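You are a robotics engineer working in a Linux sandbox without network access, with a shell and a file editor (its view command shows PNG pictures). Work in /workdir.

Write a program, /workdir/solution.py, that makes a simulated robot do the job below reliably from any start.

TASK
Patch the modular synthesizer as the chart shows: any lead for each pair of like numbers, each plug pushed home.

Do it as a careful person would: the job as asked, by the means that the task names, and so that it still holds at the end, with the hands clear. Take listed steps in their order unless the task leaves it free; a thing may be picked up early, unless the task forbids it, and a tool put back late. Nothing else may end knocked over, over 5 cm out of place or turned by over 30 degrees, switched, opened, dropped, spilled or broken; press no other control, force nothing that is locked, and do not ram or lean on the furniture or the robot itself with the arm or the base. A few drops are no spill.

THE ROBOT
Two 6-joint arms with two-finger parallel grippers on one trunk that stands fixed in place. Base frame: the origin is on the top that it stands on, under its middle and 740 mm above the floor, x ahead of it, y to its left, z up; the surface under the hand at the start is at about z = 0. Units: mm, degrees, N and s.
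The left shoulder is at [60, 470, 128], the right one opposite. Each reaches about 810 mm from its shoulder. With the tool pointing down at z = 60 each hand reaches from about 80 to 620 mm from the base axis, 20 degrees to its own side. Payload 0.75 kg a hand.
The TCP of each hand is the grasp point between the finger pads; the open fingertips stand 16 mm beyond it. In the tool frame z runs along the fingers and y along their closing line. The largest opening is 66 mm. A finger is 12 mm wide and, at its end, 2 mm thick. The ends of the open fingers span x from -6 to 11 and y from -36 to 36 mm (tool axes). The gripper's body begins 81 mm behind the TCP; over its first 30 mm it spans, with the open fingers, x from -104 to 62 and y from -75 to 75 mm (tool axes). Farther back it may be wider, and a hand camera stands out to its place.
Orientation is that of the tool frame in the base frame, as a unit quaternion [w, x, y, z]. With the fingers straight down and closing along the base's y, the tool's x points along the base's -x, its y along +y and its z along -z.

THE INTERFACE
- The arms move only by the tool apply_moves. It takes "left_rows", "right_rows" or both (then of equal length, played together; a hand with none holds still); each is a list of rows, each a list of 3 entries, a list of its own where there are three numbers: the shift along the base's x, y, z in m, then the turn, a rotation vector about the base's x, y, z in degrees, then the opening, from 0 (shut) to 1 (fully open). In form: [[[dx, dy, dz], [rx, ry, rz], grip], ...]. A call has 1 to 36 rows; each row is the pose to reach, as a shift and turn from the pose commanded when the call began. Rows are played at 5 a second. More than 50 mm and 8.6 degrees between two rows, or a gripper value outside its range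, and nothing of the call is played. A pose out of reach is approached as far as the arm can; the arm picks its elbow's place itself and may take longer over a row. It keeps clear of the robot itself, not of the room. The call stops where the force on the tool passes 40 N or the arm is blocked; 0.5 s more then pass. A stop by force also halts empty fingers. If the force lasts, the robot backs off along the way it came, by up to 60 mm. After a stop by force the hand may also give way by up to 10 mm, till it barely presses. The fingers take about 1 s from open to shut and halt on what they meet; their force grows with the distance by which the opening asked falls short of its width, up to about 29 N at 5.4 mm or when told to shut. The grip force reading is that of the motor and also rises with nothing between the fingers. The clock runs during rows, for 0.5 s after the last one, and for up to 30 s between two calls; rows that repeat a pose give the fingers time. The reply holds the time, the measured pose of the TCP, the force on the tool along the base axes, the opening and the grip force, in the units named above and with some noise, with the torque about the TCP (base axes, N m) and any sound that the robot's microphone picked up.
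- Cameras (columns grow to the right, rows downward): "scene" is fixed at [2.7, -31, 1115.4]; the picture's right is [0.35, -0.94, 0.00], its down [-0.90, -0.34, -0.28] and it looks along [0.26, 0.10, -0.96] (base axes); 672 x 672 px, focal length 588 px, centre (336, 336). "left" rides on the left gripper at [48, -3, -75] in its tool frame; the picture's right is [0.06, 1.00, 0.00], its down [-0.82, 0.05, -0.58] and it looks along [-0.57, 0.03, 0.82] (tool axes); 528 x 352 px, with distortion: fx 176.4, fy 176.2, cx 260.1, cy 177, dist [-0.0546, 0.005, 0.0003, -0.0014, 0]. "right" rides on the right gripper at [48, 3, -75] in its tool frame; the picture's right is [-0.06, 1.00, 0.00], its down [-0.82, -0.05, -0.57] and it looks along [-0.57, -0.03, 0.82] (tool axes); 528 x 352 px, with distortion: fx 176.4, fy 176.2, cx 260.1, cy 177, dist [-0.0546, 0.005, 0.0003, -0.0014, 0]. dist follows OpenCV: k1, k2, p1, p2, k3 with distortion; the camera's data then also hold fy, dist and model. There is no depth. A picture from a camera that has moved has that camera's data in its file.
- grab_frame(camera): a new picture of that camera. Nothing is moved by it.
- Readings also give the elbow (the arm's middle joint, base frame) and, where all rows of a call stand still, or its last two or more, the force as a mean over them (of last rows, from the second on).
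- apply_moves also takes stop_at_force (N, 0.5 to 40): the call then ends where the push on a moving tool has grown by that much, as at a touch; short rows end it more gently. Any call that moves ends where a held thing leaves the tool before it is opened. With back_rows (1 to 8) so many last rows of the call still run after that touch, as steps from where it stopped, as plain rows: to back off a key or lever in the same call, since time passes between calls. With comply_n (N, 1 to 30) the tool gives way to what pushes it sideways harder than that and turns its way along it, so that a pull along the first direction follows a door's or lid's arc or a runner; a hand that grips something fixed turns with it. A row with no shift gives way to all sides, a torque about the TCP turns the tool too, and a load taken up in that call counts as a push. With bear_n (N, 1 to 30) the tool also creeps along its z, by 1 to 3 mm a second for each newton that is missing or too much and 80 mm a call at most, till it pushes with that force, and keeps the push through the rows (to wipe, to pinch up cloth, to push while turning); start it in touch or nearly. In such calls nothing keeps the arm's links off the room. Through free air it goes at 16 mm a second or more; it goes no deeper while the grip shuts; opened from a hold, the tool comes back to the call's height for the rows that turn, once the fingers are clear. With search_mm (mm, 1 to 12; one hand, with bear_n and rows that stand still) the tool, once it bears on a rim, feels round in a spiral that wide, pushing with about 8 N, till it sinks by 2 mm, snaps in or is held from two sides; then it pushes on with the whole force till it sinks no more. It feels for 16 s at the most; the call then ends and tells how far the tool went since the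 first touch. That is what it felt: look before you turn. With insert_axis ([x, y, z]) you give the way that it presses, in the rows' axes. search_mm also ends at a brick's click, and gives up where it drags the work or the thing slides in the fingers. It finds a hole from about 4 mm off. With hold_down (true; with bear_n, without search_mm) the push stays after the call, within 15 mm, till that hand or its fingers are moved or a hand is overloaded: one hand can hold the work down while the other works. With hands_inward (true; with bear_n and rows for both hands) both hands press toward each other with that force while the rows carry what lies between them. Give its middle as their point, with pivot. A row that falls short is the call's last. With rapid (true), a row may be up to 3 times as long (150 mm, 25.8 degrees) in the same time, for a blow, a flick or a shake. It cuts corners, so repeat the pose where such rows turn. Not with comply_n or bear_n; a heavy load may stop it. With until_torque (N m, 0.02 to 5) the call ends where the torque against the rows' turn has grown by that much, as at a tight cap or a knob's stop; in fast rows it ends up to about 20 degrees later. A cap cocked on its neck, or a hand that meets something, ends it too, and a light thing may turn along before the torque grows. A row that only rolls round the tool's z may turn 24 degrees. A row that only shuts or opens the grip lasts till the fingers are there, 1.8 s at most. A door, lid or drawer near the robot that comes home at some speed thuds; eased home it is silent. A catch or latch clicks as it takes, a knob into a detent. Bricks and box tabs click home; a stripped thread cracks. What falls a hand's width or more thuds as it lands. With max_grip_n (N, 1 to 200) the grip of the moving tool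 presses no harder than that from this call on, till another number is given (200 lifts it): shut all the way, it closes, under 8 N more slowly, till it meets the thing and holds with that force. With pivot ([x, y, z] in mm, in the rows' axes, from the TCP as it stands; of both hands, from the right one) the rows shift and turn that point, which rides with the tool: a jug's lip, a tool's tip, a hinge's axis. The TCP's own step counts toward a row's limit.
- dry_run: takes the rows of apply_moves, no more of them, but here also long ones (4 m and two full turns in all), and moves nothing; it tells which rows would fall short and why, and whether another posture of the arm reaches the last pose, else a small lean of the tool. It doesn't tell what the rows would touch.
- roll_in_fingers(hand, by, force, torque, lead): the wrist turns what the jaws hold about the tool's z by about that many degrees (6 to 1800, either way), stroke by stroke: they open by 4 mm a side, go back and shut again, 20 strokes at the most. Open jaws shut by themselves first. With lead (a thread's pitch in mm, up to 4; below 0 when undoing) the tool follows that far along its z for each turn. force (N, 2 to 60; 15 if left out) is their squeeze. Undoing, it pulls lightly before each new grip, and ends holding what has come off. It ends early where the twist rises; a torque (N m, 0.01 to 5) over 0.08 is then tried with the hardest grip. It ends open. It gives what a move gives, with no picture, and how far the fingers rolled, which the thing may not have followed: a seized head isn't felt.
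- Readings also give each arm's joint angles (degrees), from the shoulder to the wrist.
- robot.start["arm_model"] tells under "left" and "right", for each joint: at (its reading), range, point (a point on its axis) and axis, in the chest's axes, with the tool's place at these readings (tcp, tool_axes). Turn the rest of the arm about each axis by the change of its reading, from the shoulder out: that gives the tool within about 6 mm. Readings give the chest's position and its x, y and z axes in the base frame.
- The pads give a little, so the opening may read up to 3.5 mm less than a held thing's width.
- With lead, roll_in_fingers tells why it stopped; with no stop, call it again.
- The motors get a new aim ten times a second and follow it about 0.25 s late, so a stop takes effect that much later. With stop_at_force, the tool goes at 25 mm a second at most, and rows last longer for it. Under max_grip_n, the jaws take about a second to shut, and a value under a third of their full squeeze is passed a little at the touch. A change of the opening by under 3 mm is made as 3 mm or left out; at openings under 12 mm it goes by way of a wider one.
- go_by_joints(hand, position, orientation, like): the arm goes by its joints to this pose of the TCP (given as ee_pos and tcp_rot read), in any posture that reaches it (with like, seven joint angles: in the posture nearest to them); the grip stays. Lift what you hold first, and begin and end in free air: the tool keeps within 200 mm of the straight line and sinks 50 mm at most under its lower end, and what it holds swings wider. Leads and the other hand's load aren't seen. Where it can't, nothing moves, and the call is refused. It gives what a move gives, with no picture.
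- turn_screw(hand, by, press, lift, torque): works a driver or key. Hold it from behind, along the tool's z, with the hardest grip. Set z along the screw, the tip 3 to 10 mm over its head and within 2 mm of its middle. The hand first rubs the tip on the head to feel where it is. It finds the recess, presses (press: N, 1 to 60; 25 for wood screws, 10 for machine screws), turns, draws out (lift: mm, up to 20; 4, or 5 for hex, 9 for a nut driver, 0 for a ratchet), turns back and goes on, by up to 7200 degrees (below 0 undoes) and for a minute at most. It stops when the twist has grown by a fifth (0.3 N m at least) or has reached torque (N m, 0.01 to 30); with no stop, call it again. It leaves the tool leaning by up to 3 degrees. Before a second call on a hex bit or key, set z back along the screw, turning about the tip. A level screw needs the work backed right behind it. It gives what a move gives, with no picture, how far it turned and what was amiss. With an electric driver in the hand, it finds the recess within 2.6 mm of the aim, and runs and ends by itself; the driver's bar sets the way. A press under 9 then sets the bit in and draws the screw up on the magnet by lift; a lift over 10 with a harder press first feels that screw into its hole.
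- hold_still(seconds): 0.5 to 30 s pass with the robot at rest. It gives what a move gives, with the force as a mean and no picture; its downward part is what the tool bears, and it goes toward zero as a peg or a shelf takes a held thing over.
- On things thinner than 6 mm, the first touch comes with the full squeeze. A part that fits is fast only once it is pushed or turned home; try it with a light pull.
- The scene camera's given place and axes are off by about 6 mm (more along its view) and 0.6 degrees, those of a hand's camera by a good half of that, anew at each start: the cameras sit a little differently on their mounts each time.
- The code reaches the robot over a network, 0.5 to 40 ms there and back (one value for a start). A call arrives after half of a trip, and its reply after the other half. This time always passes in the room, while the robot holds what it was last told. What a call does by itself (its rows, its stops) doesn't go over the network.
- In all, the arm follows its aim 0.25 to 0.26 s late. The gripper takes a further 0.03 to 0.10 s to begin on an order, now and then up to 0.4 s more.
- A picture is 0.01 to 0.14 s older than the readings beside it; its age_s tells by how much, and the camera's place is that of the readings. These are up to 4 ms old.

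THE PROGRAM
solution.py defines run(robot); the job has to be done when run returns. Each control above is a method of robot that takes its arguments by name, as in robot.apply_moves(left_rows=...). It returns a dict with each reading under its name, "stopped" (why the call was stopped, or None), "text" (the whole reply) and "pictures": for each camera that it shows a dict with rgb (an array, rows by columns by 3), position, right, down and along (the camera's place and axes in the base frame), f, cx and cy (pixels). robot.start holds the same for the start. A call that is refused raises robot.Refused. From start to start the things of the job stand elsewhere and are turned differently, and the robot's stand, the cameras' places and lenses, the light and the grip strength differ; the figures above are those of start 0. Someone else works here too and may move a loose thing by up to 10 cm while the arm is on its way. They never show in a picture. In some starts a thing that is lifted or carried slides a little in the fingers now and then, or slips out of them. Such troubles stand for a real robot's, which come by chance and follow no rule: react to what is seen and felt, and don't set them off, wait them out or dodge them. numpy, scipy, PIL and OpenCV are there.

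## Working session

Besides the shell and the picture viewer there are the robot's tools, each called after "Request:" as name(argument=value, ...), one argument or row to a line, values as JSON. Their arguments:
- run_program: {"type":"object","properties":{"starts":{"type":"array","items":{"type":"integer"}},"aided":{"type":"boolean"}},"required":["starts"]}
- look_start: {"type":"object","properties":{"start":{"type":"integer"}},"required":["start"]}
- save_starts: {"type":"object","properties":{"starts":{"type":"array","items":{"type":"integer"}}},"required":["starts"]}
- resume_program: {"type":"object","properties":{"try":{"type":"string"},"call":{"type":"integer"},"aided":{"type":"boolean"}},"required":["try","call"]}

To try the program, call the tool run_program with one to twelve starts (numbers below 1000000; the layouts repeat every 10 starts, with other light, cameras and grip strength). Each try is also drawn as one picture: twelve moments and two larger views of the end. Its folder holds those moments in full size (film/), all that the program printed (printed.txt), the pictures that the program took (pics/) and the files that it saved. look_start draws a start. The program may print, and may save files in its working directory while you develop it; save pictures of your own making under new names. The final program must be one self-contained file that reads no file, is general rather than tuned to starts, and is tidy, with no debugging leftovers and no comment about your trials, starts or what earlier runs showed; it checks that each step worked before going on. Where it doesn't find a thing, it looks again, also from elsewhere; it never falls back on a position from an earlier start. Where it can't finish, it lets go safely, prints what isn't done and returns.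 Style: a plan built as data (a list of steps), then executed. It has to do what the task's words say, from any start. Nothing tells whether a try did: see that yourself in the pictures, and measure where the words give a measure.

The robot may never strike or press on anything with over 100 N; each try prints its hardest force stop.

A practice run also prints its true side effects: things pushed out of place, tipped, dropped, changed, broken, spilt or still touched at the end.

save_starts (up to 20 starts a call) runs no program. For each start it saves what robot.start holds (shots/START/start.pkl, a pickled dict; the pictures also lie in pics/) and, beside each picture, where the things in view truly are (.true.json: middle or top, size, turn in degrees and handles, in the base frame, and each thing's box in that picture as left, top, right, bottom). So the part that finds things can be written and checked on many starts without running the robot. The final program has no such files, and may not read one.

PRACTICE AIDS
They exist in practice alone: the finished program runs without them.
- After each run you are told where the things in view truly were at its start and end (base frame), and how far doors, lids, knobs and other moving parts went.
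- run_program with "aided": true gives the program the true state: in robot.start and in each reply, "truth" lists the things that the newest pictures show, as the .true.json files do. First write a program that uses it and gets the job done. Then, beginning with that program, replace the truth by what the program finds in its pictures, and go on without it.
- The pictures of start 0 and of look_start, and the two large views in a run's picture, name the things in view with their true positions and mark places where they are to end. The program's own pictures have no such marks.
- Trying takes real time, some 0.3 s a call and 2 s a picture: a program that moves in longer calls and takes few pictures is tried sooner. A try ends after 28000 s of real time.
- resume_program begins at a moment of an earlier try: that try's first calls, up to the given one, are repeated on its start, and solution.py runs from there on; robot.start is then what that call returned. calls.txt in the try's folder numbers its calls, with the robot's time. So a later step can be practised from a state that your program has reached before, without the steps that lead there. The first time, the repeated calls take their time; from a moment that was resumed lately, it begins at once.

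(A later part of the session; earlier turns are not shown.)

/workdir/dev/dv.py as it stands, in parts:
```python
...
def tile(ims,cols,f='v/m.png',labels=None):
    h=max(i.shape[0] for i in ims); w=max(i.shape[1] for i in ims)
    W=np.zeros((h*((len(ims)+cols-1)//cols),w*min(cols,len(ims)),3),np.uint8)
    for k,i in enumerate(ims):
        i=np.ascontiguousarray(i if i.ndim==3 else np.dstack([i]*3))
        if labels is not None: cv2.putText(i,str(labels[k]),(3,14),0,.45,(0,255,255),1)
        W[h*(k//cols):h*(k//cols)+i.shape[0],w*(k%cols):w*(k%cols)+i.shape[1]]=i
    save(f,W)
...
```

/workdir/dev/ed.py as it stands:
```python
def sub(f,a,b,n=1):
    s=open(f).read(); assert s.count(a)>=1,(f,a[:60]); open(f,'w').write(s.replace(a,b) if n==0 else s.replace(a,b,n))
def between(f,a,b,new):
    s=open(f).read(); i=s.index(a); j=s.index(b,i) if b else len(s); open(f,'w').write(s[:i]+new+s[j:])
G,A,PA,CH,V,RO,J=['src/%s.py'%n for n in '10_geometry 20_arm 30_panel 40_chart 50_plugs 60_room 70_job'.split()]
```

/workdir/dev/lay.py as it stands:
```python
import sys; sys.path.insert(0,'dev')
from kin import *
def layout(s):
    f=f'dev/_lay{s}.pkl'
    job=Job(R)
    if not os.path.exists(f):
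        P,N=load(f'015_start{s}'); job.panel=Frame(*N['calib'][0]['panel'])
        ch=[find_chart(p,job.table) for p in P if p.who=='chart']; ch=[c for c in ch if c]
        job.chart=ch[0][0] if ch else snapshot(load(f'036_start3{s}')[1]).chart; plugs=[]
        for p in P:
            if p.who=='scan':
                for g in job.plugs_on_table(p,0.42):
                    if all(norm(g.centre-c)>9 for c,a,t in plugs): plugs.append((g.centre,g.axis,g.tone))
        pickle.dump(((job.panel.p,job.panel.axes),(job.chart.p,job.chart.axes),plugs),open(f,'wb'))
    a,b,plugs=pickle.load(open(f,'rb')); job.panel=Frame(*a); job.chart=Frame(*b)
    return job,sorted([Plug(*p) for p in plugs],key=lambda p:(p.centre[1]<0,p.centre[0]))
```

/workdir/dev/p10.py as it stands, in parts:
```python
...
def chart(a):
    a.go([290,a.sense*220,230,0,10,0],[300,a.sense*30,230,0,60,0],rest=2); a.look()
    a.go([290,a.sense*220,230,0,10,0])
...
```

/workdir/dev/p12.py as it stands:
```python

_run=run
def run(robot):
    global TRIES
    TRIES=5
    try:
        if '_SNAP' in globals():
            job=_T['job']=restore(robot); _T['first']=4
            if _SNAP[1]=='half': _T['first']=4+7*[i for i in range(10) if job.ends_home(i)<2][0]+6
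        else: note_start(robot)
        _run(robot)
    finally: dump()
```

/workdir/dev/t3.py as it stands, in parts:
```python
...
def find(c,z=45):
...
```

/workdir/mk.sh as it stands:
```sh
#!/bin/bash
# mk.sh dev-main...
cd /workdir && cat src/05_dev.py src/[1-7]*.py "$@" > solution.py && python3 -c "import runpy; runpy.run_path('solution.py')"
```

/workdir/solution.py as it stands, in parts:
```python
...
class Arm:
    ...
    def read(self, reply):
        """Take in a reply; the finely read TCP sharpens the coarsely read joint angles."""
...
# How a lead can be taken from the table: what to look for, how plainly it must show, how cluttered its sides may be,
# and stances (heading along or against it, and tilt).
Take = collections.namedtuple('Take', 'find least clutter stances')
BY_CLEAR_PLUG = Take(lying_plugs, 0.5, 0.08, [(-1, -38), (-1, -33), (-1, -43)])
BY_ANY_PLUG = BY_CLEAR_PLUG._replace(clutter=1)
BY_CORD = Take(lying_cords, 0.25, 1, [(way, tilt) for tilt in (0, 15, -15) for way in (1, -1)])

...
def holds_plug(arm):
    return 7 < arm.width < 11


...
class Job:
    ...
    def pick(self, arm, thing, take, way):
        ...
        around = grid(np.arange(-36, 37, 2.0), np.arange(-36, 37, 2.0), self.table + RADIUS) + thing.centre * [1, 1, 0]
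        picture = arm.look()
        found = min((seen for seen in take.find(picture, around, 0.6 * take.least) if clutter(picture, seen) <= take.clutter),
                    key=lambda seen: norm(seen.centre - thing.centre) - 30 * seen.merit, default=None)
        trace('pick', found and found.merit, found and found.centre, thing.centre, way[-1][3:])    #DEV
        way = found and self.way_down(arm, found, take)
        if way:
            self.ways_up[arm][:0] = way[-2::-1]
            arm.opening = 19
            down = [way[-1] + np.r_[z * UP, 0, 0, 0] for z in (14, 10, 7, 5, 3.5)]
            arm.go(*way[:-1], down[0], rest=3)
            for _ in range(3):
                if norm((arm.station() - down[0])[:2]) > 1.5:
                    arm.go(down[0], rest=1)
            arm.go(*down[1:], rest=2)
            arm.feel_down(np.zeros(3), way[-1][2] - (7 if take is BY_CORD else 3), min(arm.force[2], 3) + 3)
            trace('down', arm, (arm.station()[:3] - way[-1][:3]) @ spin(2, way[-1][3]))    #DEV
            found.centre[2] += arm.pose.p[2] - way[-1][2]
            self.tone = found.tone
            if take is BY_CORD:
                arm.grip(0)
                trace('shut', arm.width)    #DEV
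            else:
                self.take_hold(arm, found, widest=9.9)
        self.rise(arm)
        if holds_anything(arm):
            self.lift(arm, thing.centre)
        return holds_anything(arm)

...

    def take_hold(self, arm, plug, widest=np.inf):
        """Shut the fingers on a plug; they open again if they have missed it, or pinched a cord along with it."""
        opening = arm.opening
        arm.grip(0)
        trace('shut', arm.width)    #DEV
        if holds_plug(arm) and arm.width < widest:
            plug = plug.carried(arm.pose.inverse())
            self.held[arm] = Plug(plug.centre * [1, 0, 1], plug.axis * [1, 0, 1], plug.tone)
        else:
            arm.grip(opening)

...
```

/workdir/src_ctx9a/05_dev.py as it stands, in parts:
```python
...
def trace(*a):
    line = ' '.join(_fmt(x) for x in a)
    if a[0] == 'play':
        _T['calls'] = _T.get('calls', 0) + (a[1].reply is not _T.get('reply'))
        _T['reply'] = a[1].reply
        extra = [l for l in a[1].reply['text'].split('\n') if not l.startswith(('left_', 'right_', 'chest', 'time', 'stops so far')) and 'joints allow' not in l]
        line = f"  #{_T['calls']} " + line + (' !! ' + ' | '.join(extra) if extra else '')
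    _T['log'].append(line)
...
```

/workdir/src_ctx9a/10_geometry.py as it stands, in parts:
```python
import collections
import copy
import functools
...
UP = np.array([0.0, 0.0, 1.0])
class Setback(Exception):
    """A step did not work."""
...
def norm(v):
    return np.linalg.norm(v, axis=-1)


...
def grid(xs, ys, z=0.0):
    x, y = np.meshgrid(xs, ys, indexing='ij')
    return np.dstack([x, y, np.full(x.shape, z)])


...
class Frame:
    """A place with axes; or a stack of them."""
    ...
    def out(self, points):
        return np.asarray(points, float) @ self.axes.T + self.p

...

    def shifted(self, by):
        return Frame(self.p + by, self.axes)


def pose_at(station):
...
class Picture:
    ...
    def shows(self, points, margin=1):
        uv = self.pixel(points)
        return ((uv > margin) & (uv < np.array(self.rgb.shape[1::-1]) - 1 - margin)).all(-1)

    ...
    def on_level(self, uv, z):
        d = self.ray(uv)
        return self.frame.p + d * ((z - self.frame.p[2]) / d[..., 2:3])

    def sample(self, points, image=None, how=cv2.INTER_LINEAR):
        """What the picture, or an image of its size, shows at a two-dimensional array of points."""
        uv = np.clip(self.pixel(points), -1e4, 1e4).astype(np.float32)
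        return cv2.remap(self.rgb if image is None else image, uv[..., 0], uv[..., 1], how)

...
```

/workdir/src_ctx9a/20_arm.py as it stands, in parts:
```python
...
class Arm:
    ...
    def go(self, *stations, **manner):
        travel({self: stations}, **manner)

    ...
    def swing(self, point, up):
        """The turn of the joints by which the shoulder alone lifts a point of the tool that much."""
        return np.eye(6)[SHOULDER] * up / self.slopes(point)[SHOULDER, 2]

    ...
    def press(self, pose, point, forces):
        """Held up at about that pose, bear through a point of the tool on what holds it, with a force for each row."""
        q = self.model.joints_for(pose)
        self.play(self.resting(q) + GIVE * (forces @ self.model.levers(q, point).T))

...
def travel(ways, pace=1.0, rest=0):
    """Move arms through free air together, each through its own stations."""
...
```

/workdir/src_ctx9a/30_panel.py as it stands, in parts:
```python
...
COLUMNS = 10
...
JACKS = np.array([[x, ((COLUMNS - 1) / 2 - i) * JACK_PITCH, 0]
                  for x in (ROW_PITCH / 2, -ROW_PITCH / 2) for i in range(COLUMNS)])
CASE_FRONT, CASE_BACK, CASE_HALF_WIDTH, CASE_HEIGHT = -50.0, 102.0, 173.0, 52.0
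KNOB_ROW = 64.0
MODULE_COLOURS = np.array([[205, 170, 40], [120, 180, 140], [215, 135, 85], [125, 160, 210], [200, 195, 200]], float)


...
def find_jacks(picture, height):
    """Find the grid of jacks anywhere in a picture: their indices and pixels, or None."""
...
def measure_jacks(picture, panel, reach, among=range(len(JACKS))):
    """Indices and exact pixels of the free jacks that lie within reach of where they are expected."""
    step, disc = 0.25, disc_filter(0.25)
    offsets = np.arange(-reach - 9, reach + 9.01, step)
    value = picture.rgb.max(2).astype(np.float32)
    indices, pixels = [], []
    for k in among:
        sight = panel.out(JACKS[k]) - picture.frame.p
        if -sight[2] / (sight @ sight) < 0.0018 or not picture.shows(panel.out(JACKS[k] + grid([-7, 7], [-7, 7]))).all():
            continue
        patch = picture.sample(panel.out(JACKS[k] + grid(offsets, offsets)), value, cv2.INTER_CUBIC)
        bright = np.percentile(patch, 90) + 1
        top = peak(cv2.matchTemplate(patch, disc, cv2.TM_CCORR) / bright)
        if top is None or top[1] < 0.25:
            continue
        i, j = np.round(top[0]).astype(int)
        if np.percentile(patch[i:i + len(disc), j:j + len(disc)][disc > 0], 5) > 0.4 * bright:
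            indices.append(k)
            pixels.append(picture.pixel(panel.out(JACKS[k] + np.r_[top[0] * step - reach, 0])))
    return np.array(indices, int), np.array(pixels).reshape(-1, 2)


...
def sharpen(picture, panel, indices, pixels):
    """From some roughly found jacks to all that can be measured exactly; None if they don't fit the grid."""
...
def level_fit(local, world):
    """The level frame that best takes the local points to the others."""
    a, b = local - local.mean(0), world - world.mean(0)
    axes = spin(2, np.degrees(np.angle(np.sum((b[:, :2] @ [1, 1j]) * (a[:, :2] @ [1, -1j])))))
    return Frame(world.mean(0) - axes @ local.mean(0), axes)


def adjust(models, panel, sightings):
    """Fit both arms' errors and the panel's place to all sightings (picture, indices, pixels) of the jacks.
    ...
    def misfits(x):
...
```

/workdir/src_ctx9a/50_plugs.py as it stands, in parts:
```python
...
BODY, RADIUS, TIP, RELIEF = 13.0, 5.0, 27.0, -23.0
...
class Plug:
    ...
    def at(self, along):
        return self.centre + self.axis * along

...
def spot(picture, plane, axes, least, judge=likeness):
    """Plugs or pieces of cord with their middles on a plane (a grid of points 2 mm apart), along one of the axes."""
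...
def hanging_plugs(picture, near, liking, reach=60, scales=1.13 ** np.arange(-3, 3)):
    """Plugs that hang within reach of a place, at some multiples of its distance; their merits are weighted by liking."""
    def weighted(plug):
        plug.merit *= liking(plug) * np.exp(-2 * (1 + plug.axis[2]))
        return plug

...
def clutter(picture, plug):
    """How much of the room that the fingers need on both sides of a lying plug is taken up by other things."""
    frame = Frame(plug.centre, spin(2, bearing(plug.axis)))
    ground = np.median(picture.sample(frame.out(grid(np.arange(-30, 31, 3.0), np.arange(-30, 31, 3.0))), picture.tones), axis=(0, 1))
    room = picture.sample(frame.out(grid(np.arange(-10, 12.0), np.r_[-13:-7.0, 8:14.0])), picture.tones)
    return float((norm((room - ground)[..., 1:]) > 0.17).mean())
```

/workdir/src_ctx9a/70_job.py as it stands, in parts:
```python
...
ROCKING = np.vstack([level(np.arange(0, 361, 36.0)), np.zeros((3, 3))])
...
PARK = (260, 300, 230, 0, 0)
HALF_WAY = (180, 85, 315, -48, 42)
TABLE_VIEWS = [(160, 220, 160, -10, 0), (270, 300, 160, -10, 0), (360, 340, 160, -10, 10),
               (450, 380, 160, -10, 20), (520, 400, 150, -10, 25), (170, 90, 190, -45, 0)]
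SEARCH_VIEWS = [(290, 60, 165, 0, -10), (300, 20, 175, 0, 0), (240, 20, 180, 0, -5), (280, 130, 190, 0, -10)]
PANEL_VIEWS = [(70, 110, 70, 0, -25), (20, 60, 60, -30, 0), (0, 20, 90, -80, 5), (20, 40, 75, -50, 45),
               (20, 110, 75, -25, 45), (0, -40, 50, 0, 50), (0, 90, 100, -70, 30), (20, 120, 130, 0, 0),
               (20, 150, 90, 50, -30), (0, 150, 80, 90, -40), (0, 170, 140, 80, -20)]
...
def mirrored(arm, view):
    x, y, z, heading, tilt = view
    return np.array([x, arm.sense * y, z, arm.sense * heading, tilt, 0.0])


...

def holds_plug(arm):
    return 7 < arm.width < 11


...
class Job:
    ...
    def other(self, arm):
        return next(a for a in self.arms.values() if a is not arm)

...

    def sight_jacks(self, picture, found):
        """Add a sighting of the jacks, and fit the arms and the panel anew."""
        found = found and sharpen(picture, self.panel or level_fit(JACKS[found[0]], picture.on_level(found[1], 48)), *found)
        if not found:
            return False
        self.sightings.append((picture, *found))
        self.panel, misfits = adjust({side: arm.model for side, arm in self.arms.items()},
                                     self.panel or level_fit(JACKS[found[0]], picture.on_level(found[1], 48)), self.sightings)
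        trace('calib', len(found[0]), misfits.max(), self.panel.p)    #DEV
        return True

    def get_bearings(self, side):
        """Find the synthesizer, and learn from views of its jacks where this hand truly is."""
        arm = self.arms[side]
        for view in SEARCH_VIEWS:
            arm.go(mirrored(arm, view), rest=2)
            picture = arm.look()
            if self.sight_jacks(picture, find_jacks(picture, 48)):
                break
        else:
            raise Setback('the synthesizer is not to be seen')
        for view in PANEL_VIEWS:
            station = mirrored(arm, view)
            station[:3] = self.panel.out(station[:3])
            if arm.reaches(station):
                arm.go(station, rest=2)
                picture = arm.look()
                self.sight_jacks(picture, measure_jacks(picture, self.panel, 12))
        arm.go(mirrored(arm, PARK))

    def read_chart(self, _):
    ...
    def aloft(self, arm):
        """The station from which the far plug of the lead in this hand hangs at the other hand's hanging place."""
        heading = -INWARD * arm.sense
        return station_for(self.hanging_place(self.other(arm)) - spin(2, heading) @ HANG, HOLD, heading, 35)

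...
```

```bash
cd /workdir && cat > /tmp/e3.py <<'E'
exec(open('dev/ed.py').read())
sub(J,'''# and stances (heading along or against it, and tilt).
Take = collections.namedtuple('Take', 'find least clutter stances')
BY_CLEAR_PLUG = Take(lying_plugs, 0.5, 0.08, [(-1, -38), (-1, -33), (-1, -43)])
BY_ANY_PLUG = BY_CLEAR_PLUG._replace(clutter=1)
BY_CORD = Take(lying_cords, 0.25, 1, [''','''# how far the fingers are open, and stances (heading along or against it, and tilt).
Take = collections.namedtuple('Take', 'find least clutter opening stances')
BY_CLEAR_PLUG = Take(lying_plugs, 0.5, 0.08, 21, [(-1, -38), (-1, -33), (-1, -43)])
BY_ANY_PLUG = BY_CLEAR_PLUG._replace(clutter=1, opening=19)
BY_CORD = Take(lying_cords, 0.25, 1, 19, [''')
sub(J,"arm.opening = 19\n","arm.opening = take.opening\n")
sub(J,"self.take_hold(arm, found, widest=9.9)","self.take_hold(arm, found, narrowest=8.1, widest=9.9)")
sub(J,"def take_hold(self, arm, plug, widest=np.inf):","def take_hold(self, arm, plug, narrowest=0, widest=np.inf):")
sub(J,"they open again if they have missed it, or pinched a cord along with it.","they open again if they have barely got it, or pinched a cord along with it.")
sub(J,"if holds_plug(arm) and arm.width < widest:","if holds_plug(arm) and narrowest < arm.width < widest:")
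E
python3 /tmp/e3.py
cat > final.sh <<'E'
#!/bin/bash
cd /workdir && cat src/[1-7]*.py | grep -v '#DEV$' > solution.py && python3 dev/lint.py
E
chmod +x final.sh
cat > dev/lint.py <<'E'
import ast,builtins,collections,runpy,symtable
s=open('solution.py').read(); t=ast.parse(s); g=runpy.run_path('solution.py')
loads=collections.Counter(n.id for n in ast.walk(t) if isinstance(n,ast.Name) and isinstance(n.ctx,ast.Load))
attrs=collections.Counter(n.attr for n in ast.walk(t) if isinstance(n,ast.Attribute) and isinstance(n.ctx,ast.Load))
print('unused globals',[k for k in g if not k.startswith('__') and not loads[k]])
print('unused methods',[f.name for c in t.body if isinstance(c,ast.ClassDef) for f in c.body if isinstance(f,ast.FunctionDef) and not attrs[f.name] and not f.name.startswith('__')])
print('unused attrs',{n.attr for n in ast.walk(t) if isinstance(n,ast.Attribute) and isinstance(n.ctx,ast.Store) and not attrs[n.attr]})
def walk(tb):
    for y in tb.get_symbols():
        if y.is_global() and y.is_referenced() and y.get_name() not in g and not hasattr(builtins,y.get_name()): print('undefined',tb.get_name(),y.get_name())
    for c in tb.get_children(): walk(c)
walk(symtable.symtable(s,'s','exec'))
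for f in ast.walk(t):
    if isinstance(f,ast.FunctionDef):
        L={n.id for n in ast.walk(f) if isinstance(n,ast.Name) and isinstance(n.ctx,ast.Load)}
        S={n.id for n in ast.walk(f) if isinstance(n,ast.Name) and isinstance(n.ctx,ast.Store)}|{a.arg for a in f.args.args}
        if S-L-{'_','self'}: print('unused local',f.name,S-L-{'_','self'})
print(len(s.splitlines()),'lines; long:',[(i+1,len(l)) for i,l in enumerate(s.splitlines()) if len(l)>125])
E
./final.sh; grep -nE 'trace|note\(|snap\(|_T\b|scene|open\(' solution.py
```

```text
unused globals ['run']
unused methods ['shifted']
unused attrs set()
undefined top x
undefined top i
undefined top s
undefined top part
undefined top tilt
unused local sight_jacks {'misfits'}
unused local check_panel {'pixels'}
1680 lines; long: [(363, 127), (562, 129), (877, 126), (912, 127), (932, 126), (956, 137), (964, 133), (1125, 126), (1156, 126), (1202, 133), (1218, 126), (1386, 133), (1680, 128)]
```

```bash
cd /workdir && python3 - <<'E'
import glob,numpy as np
R=[]
for f in sorted(glob.glob('runs/04[2-7]*/trace.txt')):
    n={'left':0,'right':0}; side=None; m=0; g=None
    for l in open(f):
        if ' pic ' in l: side=l.split()[3]
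        if l.startswith('calib'): n[side]+=1; m=float(l.split()[2])
        if l.startswith('glyphs'): g=[float(x) for x in l.split()[1:]]; break
    if g: R.append([n['left'],n['right'],m,*g])
R=np.array(R); print(len(R)); print(np.percentile(R,[0,5,50,95,100],axis=0).T)
E
awk 'length>120{print FILENAME":"FNR": "$0}' src/[1-7]*.py | grep -v '#DEV$'
```

```text
50
[[1.100e+01 1.100e+01 1.200e+01 1.200e+01 1.200e+01]
 [1.100e+01 1.100e+01 1.200e+01 1.200e+01 1.200e+01]
 [2.800e-01 3.235e-01 4.250e-01 7.600e-01 9.700e-01]
 [9.500e-01 9.500e-01 9.700e-01 9.800e-01 9.800e-01]
 [1.000e-02 1.000e-02 3.000e-02 4.000e-02 5.000e-02]]
src/20_arm.py:186:         return np.ceil(np.max([norm(legs[:, :3]) / 36, norm(legs[:, 3:]) / 6.5, turns / 20], axis=0) / pace + 1e-6).astype(int)
src/30_panel.py:59:                 merit = (hit * np.tile(like[1], 2)).sum() + like[[0, 2, 4]].sum() + ((value[3] < 0.6 * value[2]) * like[2]).sum()
src/30_panel.py:73:         if -sight[2] / (sight @ sight) < 0.0018 or not picture.shows(panel.out(JACKS[k] + grid([-7, 7], [-7, 7]))).all():
src/50_plugs.py:57:     """How much the picture looks like a piece of cord with bare table on both sides, and the tone that it would have."""
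src/50_plugs.py:150:     """Plugs that hang within reach of a place, at some multiples of its distance; their merits are weighted by liking."""
src/50_plugs.py:160:     spotted = [weighted(plug) for scale in scales for plug in spot(picture, eye + scale * (near - eye) + upright, axes, 0.05)]
src/50_plugs.py:182:     """The plug that hangs about there, or None, and how far it swings; from two places, each with pictures of one swing."""
src/50_plugs.py:196:         seen = [first] + [max(hanging_plugs(picture, first.centre, liking, 10, [1]), key=lambda plug: plug.merit, default=None)
src/50_plugs.py:216:     candidates = [hanging_plugs(picture, plug.centre, functools.partial(is_another, picture.frame.p)) for picture in pictures]
src/50_plugs.py:234:         one, other = (picture.sample(centres[:, None] + axes[:, None] * p[:, :1] + across[:, None] * p[:, 1:], picture.tones)
src/50_plugs.py:241:     merits = np.mean([np.sqrt(part.mean(1)) for part in parts], axis=0) - ((along / 50) ** 2 + (out / 50) ** 2 + (angle / 90) ** 2)[:, 0]
src/50_plugs.py:249:     ground = np.median(picture.sample(frame.out(grid(np.arange(-30, 31, 3.0), np.arange(-30, 31, 3.0))), picture.tones), axis=(0, 1))
src/70_job.py:120:         found = found and sharpen(picture, self.panel or level_fit(JACKS[found[0]], picture.on_level(found[1], 48)), *found)
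src/70_job.py:125:                                      self.panel or level_fit(JACKS[found[0]], picture.on_level(found[1], 48)), self.sightings)
src/70_job.py:157:                 self.pairs = sorted(pairs, key=lambda p: (sum(k >= COLUMNS for k in p), abs(JACKS[p[0], 1] - JACKS[p[1], 1])))
src/70_job.py:180:         plane = grid(np.arange(-60, 200, 2.0), np.arange(-200, 200, 2.0), self.table + RADIUS) + picture.frame.p * [1, 1, 0]
src/70_job.py:204:             travel({arm: [mirrored(arm, PARK), mirrored(arm, view)], self.other(arm): [mirrored(self.other(arm), PARK)] * 2}, rest=2)
src/70_job.py:221:         found = min((seen for seen in take.find(picture, around, 0.6 * take.least) if clutter(picture, seen) <= take.clutter),
src/70_job.py:249:         """Lift a lead that was taken at that place over the open table, where any other that lay across it drops off."""
src/70_job.py:270:         """Lift a hand clear of the things on the desk: by the way that it came down, straight up, or by the shoulder."""
src/70_job.py:397:             travel({first: [mirrored(first, (290, 250, 440, -40, 28)), mirrored(first, (210, 160, 460, -55, 30)), self.aloft(first)],
src/70_job.py:441:         tip, axis = np.median([(plug.at(TIP + (was.centre - plug.centre) @ plug.axis), plug.axis) for plug in seen], axis=0)
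src/70_job.py:532:             arm.press(upright, plug.at(BODY), sideways - force * UP + (rocking * ROCKING if rocking else np.zeros((4, 3))))
src/70_job.py:603:         """Take out again a lead that an earlier attempt has left half plugged in, unless its other end is well in hand."""
src/70_job.py:714:             print('Not done: the lead between', ' and '.join(f'jack {k % COLUMNS + 1} of row {k // COLUMNS + 1}' for k in pair))
```

```bash
cd /workdir && cat > /tmp/e4.py <<'E'
exec(open('dev/ed.py').read())
sub(G,'''
    def shifted(self, by):
        return Frame(self.p + by, self.axes)
''','')
sub(G,'import collections\n','''"""Patches a modular synthesizer as its chart shows.

The hand cameras find the jacks, which also tell each arm's errors, and read the chart. For each pair of like numbers
one hand then picks a lead up by a plug, the other takes the plug that hangs from it, and both push theirs home.
Units are mm, degrees, N and s.
"""
import collections
''')
sub(A,'''        return np.ceil(np.max([norm(legs[:, :3]) / 36, norm(legs[:, 3:]) / 6.5, turns / 20], axis=0) / pace + 1e-6).astype(int)''',
'''        lengths = np.max([norm(legs[:, :3]) / 36, norm(legs[:, 3:]) / 6.5, turns / 20], axis=0)
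        return np.ceil(lengths / pace + 1e-6).astype(int)''')
sub(PA,'''                merit = (hit * np.tile(like[1], 2)).sum() + like[[0, 2, 4]].sum() + ((value[3] < 0.6 * value[2]) * like[2]).sum()''',
'''                knobs = (value[3] < 0.6 * value[2]) * like[2]
                merit = (hit * np.tile(like[1], 2)).sum() + like[[0, 2, 4]].sum() + knobs.sum()''')
sub(PA,'''        sight = panel.out(JACKS[k]) - picture.frame.p
        if -sight[2] / (sight @ sight) < 0.0018 or not picture.shows(panel.out(JACKS[k] + grid([-7, 7], [-7, 7]))).all():''',
'''        sight, corners = panel.out(JACKS[k]) - picture.frame.p, panel.out(JACKS[k] + grid([-7, 7], [-7, 7]))
        if -sight[2] / (sight @ sight) < 0.0018 or not picture.shows(corners).all():''')
sub(V,"How much the picture looks like a piece of cord with bare table on both sides, and the tone that it would have.","How much the picture looks like a piece of cord with bare table on both sides, and its tone.")
sub(V,"Plugs that hang within reach of a place, at some multiples of its distance; their merits are weighted by liking.","Plugs that hang within reach of a place, at some multiples of its distance; liking weights their merits.")
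sub(V,'''    spotted = [weighted(plug) for scale in scales for plug in spot(picture, eye + scale * (near - eye) + upright, axes, 0.05)]''',
'''    spotted = [weighted(plug) for scale in scales
               for plug in spot(picture, eye + scale * (near - eye) + upright, axes, 0.05)]''')
sub(V,"The plug that hangs about there, or None, and how far it swings; from two places, each with pictures of one swing.","The plug that hangs about there, or None, and how far it swings; from two series of pictures of one swing.")
sub(V,'''        seen = [first] + [max(hanging_plugs(picture, first.centre, liking, 10, [1]), key=lambda plug: plug.merit, default=None)
                          for picture in pictures[1:]]''','''        later = [hanging_plugs(picture, first.centre, liking, 10, [1]) for picture in pictures[1:]]
        seen = [first] + [max(plugs, key=lambda plug: plug.merit, default=None) for plugs in later]''')
sub(V,'''    candidates = [hanging_plugs(picture, plug.centre, functools.partial(is_another, picture.frame.p)) for picture in pictures]''',
'''    candidates = [hanging_plugs(picture, plug.centre, functools.partial(is_another, picture.frame.p))
                  for picture in pictures]''')
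sub(V,'''        one, other = (picture.sample(centres[:, None] + axes[:, None] * p[:, :1] + across[:, None] * p[:, 1:], picture.tones)
                      for p in (points - way, points + way))
        return norm(one - other)''','''        one, other = (centres[:, None] + axes[:, None] * p[:, :1] + across[:, None] * p[:, 1:]
                      for p in (points - way, points + way))
        return norm(picture.sample(one, picture.tones) - picture.sample(other, picture.tones))''')
sub(V,'''    merits = np.mean([np.sqrt(part.mean(1)) for part in parts], axis=0) - ((along / 50) ** 2 + (out / 50) ** 2 + (angle / 90) ** 2)[:, 0]''',
'''    surprise = (along / 50) ** 2 + (out / 50) ** 2 + (angle / 90) ** 2
    merits = np.mean([np.sqrt(part.mean(1)) for part in parts], axis=0) - surprise[:, 0]''')
sub(V,'''    ground = np.median(picture.sample(frame.out(grid(np.arange(-30, 31, 3.0), np.arange(-30, 31, 3.0))), picture.tones), axis=(0, 1))
''','''    around = frame.out(grid(np.arange(-30, 31, 3.0), np.arange(-30, 31, 3.0)))
    ground = np.median(picture.sample(around, picture.tones), axis=(0, 1))
''')
between(J,"    def sight_jacks(","    def get_bearings(",'''    def sight_jacks(self, picture, found):
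        """Add a sighting of the jacks, and fit the arms and the panel anew. Tells whether the sighting fits."""
        if not found:
            return False
        rough = self.panel or level_fit(JACKS[found[0]], picture.on_level(found[1], PANEL_LEVEL))
        found = sharpen(picture, rough, *found)
        if not found:
            return False
        self.sightings.append((picture, *found))
        self.panel, misfits = adjust({side: arm.model for side, arm in self.arms.items()}, rough, self.sightings)
        trace('calib', len(found[0]), misfits.max(), self.panel.p)    #DEV
        return misfits[-1] < 2

''')
sub(J,"find_jacks(picture, 48)","find_jacks(picture, PANEL_LEVEL)")
sub(PA,"KNOB_ROW = 64.0\n","KNOB_ROW = 64.0\nPANEL_LEVEL = 48.0    # about where its face is, before it has been measured\n")
sub(J,'''        for view in PANEL_VIEWS:
''','''        fitting = 0
        for view in PANEL_VIEWS:
''')
sub(J,'''                self.sight_jacks(picture, measure_jacks(picture, self.panel, 12))
        arm.go(mirrored(arm, PARK))
''','''                fitting += self.sight_jacks(picture, measure_jacks(picture, self.panel, 12))
        arm.go(mirrored(arm, PARK))
        if 2 * fitting < len(PANEL_VIEWS):
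            raise Setback('the views of the jacks do not agree')
''')
sub(J,"sorted(pairs, key=lambda p: (sum(k >= COLUMNS for k in p), abs(JACKS[p[0], 1] - JACKS[p[1], 1])))","sorted(pairs, key=patching_order)")
sub(J,"def holds_plug(arm):",'''def patching_order(pair):
    """The back row comes first, and short spans before long ones."""
    return sum(jack >= COLUMNS for jack in pair), abs(JACKS[pair[0], 1] - JACKS[pair[1], 1])


def holds_plug(arm):''')
sub(J,'''        plane = grid(np.arange(-60, 200, 2.0), np.arange(-200, 200, 2.0), self.table + RADIUS) + picture.frame.p * [1, 1, 0]
''','''        x, y, _ = picture.frame.p
        plane = grid(x + np.arange(-60, 200, 2.0), y + np.arange(-200, 200, 2.0), self.table + RADIUS)
''')
sub(J,'''            travel({arm: [mirrored(arm, PARK), mirrored(arm, view)], self.other(arm): [mirrored(self.other(arm), PARK)] * 2}, rest=2)''',
'''            travel({arm: [mirrored(arm, PARK), mirrored(arm, view)],
                    self.other(arm): [mirrored(self.other(arm), PARK)] * 2}, rest=2)''')
sub(J,'''        found = min((seen for seen in take.find(picture, around, 0.6 * take.least) if clutter(picture, seen) <= take.clutter),
                    key=lambda seen: norm(seen.centre - thing.centre) - 30 * seen.merit, default=None)''',
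'''        near = [seen for seen in take.find(picture, around, 0.6 * take.least) if clutter(picture, seen) <= take.clutter]
        found = min(near, key=lambda seen: norm(seen.centre - thing.centre) - 30 * seen.merit, default=None)''')
sub(J,"Lift a lead that was taken at that place over the open table, where any other that lay across it drops off.","Lift a lead that was taken there over the open table, where any other that lay across it slides off.")
sub(J,"Lift a hand clear of the things on the desk: by the way that it came down, straight up, or by the shoulder.","Lift a hand clear of the things on the desk: the way that it came down, straight up, or by the shoulder.")
sub(J,'''            travel({first: [mirrored(first, (290, 250, 440, -40, 28)), mirrored(first, (210, 160, 460, -55, 30)), self.aloft(first)],
                    second: [mirrored(second, PARK), mirrored(second, (230, 170, 230, -30, 15)), ready]})''',
'''            travel({first: [mirrored(first, station) for station in WAY_ALOFT] + [self.aloft(first)],
                    second: [mirrored(second, station) for station in WAY_BELOW] + [ready]})''')
sub(J,"HALF_WAY = (180, 85, 315, -48, 42)\n",'''HALF_WAY = (180, 85, 315, -48, 42)
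WAY_ALOFT = [(290, 250, 440, -40, 28), (210, 160, 460, -55, 30)]
WAY_BELOW = [PARK, (230, 170, 230, -30, 15)]
''')
sub(J,'''        tip, axis = np.median([(plug.at(TIP + (was.centre - plug.centre) @ plug.axis), plug.axis) for plug in seen], axis=0)''',
'''        tip = np.median([plug.at(TIP + (was.centre - plug.centre) @ plug.axis) for plug in seen], axis=0)
        axis = np.median([plug.axis for plug in seen], axis=0)''')
sub(J,'''            arm.press(upright, plug.at(BODY), sideways - force * UP + (rocking * ROCKING if rocking else np.zeros((4, 3))))''',
'''            sway = rocking * ROCKING if rocking else np.zeros((4, 3))
            arm.press(upright, plug.at(BODY), sideways + sway - force * UP)''')
sub(J,"Take out again a lead that an earlier attempt has left half plugged in, unless its other end is well in hand.","Take out again a lead that a setback has left half plugged in, unless its other end is well in hand.")
sub(J,'''            print('Not done: the lead between', ' and '.join(f'jack {k % COLUMNS + 1} of row {k // COLUMNS + 1}' for k in pair))''',
'''            one, other = (f'jack {jack % COLUMNS + 1} of row {jack // COLUMNS + 1}' for jack in pair)
            print(f'Not done: the lead between {one} and {other}.')''')
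E
python3 /tmp/e4.py && ./final.sh | grep -v 'undefined top'; cat > dev/t77.py <<'E'
import sys,os; sys.path.insert(0,'dev')
from dv import *
S=collections.defaultdict(collections.Counter)
for f in sorted(glob.glob('runs/04[2-9]*/trace.txt')):
    n=int(f.split('start')[1].split('/')[0]); p={tuple(sorted(map(int,l.split()[1:3]))) for l in open(f) if l.startswith('patch')}
    if len(p)==10: S[n%10][tuple(sorted(p))]+=1
for k in sorted(S): print(k,[(''.join(str(x).replace(' ','') for x in p),c) for p,c in S[k].items()])
E
python3 dev/t77.py
```

```text
unused globals ['run']
unused methods []
unused attrs set()
unused local check_panel {'pixels'}
1707 lines; long: []
0 [('(0,2)(1,12)(3,4)(5,6)(7,8)(9,15)(10,14)(11,19)(13,16)(17,18)', 3)]
1 [('(0,2)(1,12)(3,4)(5,6)(7,8)(9,15)(10,14)(11,19)(13,16)(17,18)', 3)]
2 [('(0,2)(1,12)(3,4)(5,6)(7,8)(9,15)(10,14)(11,19)(13,16)(17,18)', 4)]
3 [('(0,2)(1,12)(3,4)(5,6)(7,8)(9,15)(10,14)(11,19)(13,16)(17,18)', 4)]
4 [('(0,2)(1,12)(3,4)(5,6)(7,8)(9,15)(10,14)(11,19)(13,16)(17,18)', 5)]
5 [('(0,2)(1,12)(3,4)(5,6)(7,8)(9,15)(10,14)(11,19)(13,16)(17,18)', 6)]
6 [('(0,2)(1,12)(3,4)(5,6)(7,8)(9,15)(10,14)(11,19)(13,16)(17,18)', 3)]
7 [('(0,2)(1,12)(3,4)(5,6)(7,8)(9,15)(10,14)(11,19)(13,16)(17,18)', 3)]
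8 [('(0,2)(1,12)(3,4)(5,6)(7,8)(9,15)(10,14)(11,19)(13,16)(17,18)', 6)]
9 [('(0,2)(1,12)(3,4)(5,6)(7,8)(9,15)(10,14)(11,19)(13,16)(17,18)', 3)]
```

```bash
cd /workdir && cat > /tmp/e5.py <<'E'
exec(open('dev/ed.py').read())
between(J,"            indices, pixels = measure_jacks(picture, self.panel, 6)","                return\n            found = find_jacks",'''            free, _ = measure_jacks(picture, self.panel, 6)
            trace('free', free, (picture.on_level(_, self.panel.p[2]) - self.panel.out(JACKS[free])).mean(0) if len(free) else '')    #DEV
            if 2 * len(free) > len(JACKS) - len(self.plugged):
''')
E
python3 /tmp/e5.py && ./final.sh | grep -v 'undefined top'; python3 dev/mock.py 0.0 0 1 & python3 dev/mock.py 0.012 5 4; wait; ./mk.sh dev/p12.py
```

```text
unused globals ['run']
unused methods []
unused attrs set()
1707 lines; long: []
4 9 seated 20 t 1470 slips 5 laid 1 room 24.0 recover/grip/play gap 39.0 check_panel/travel
1 1 seated 20 t 951 slips 0 laid 0 room 25.0 take_lead/search/pick/feel_down/lower/nudge/play gap 39.0 check_panel/travel
```

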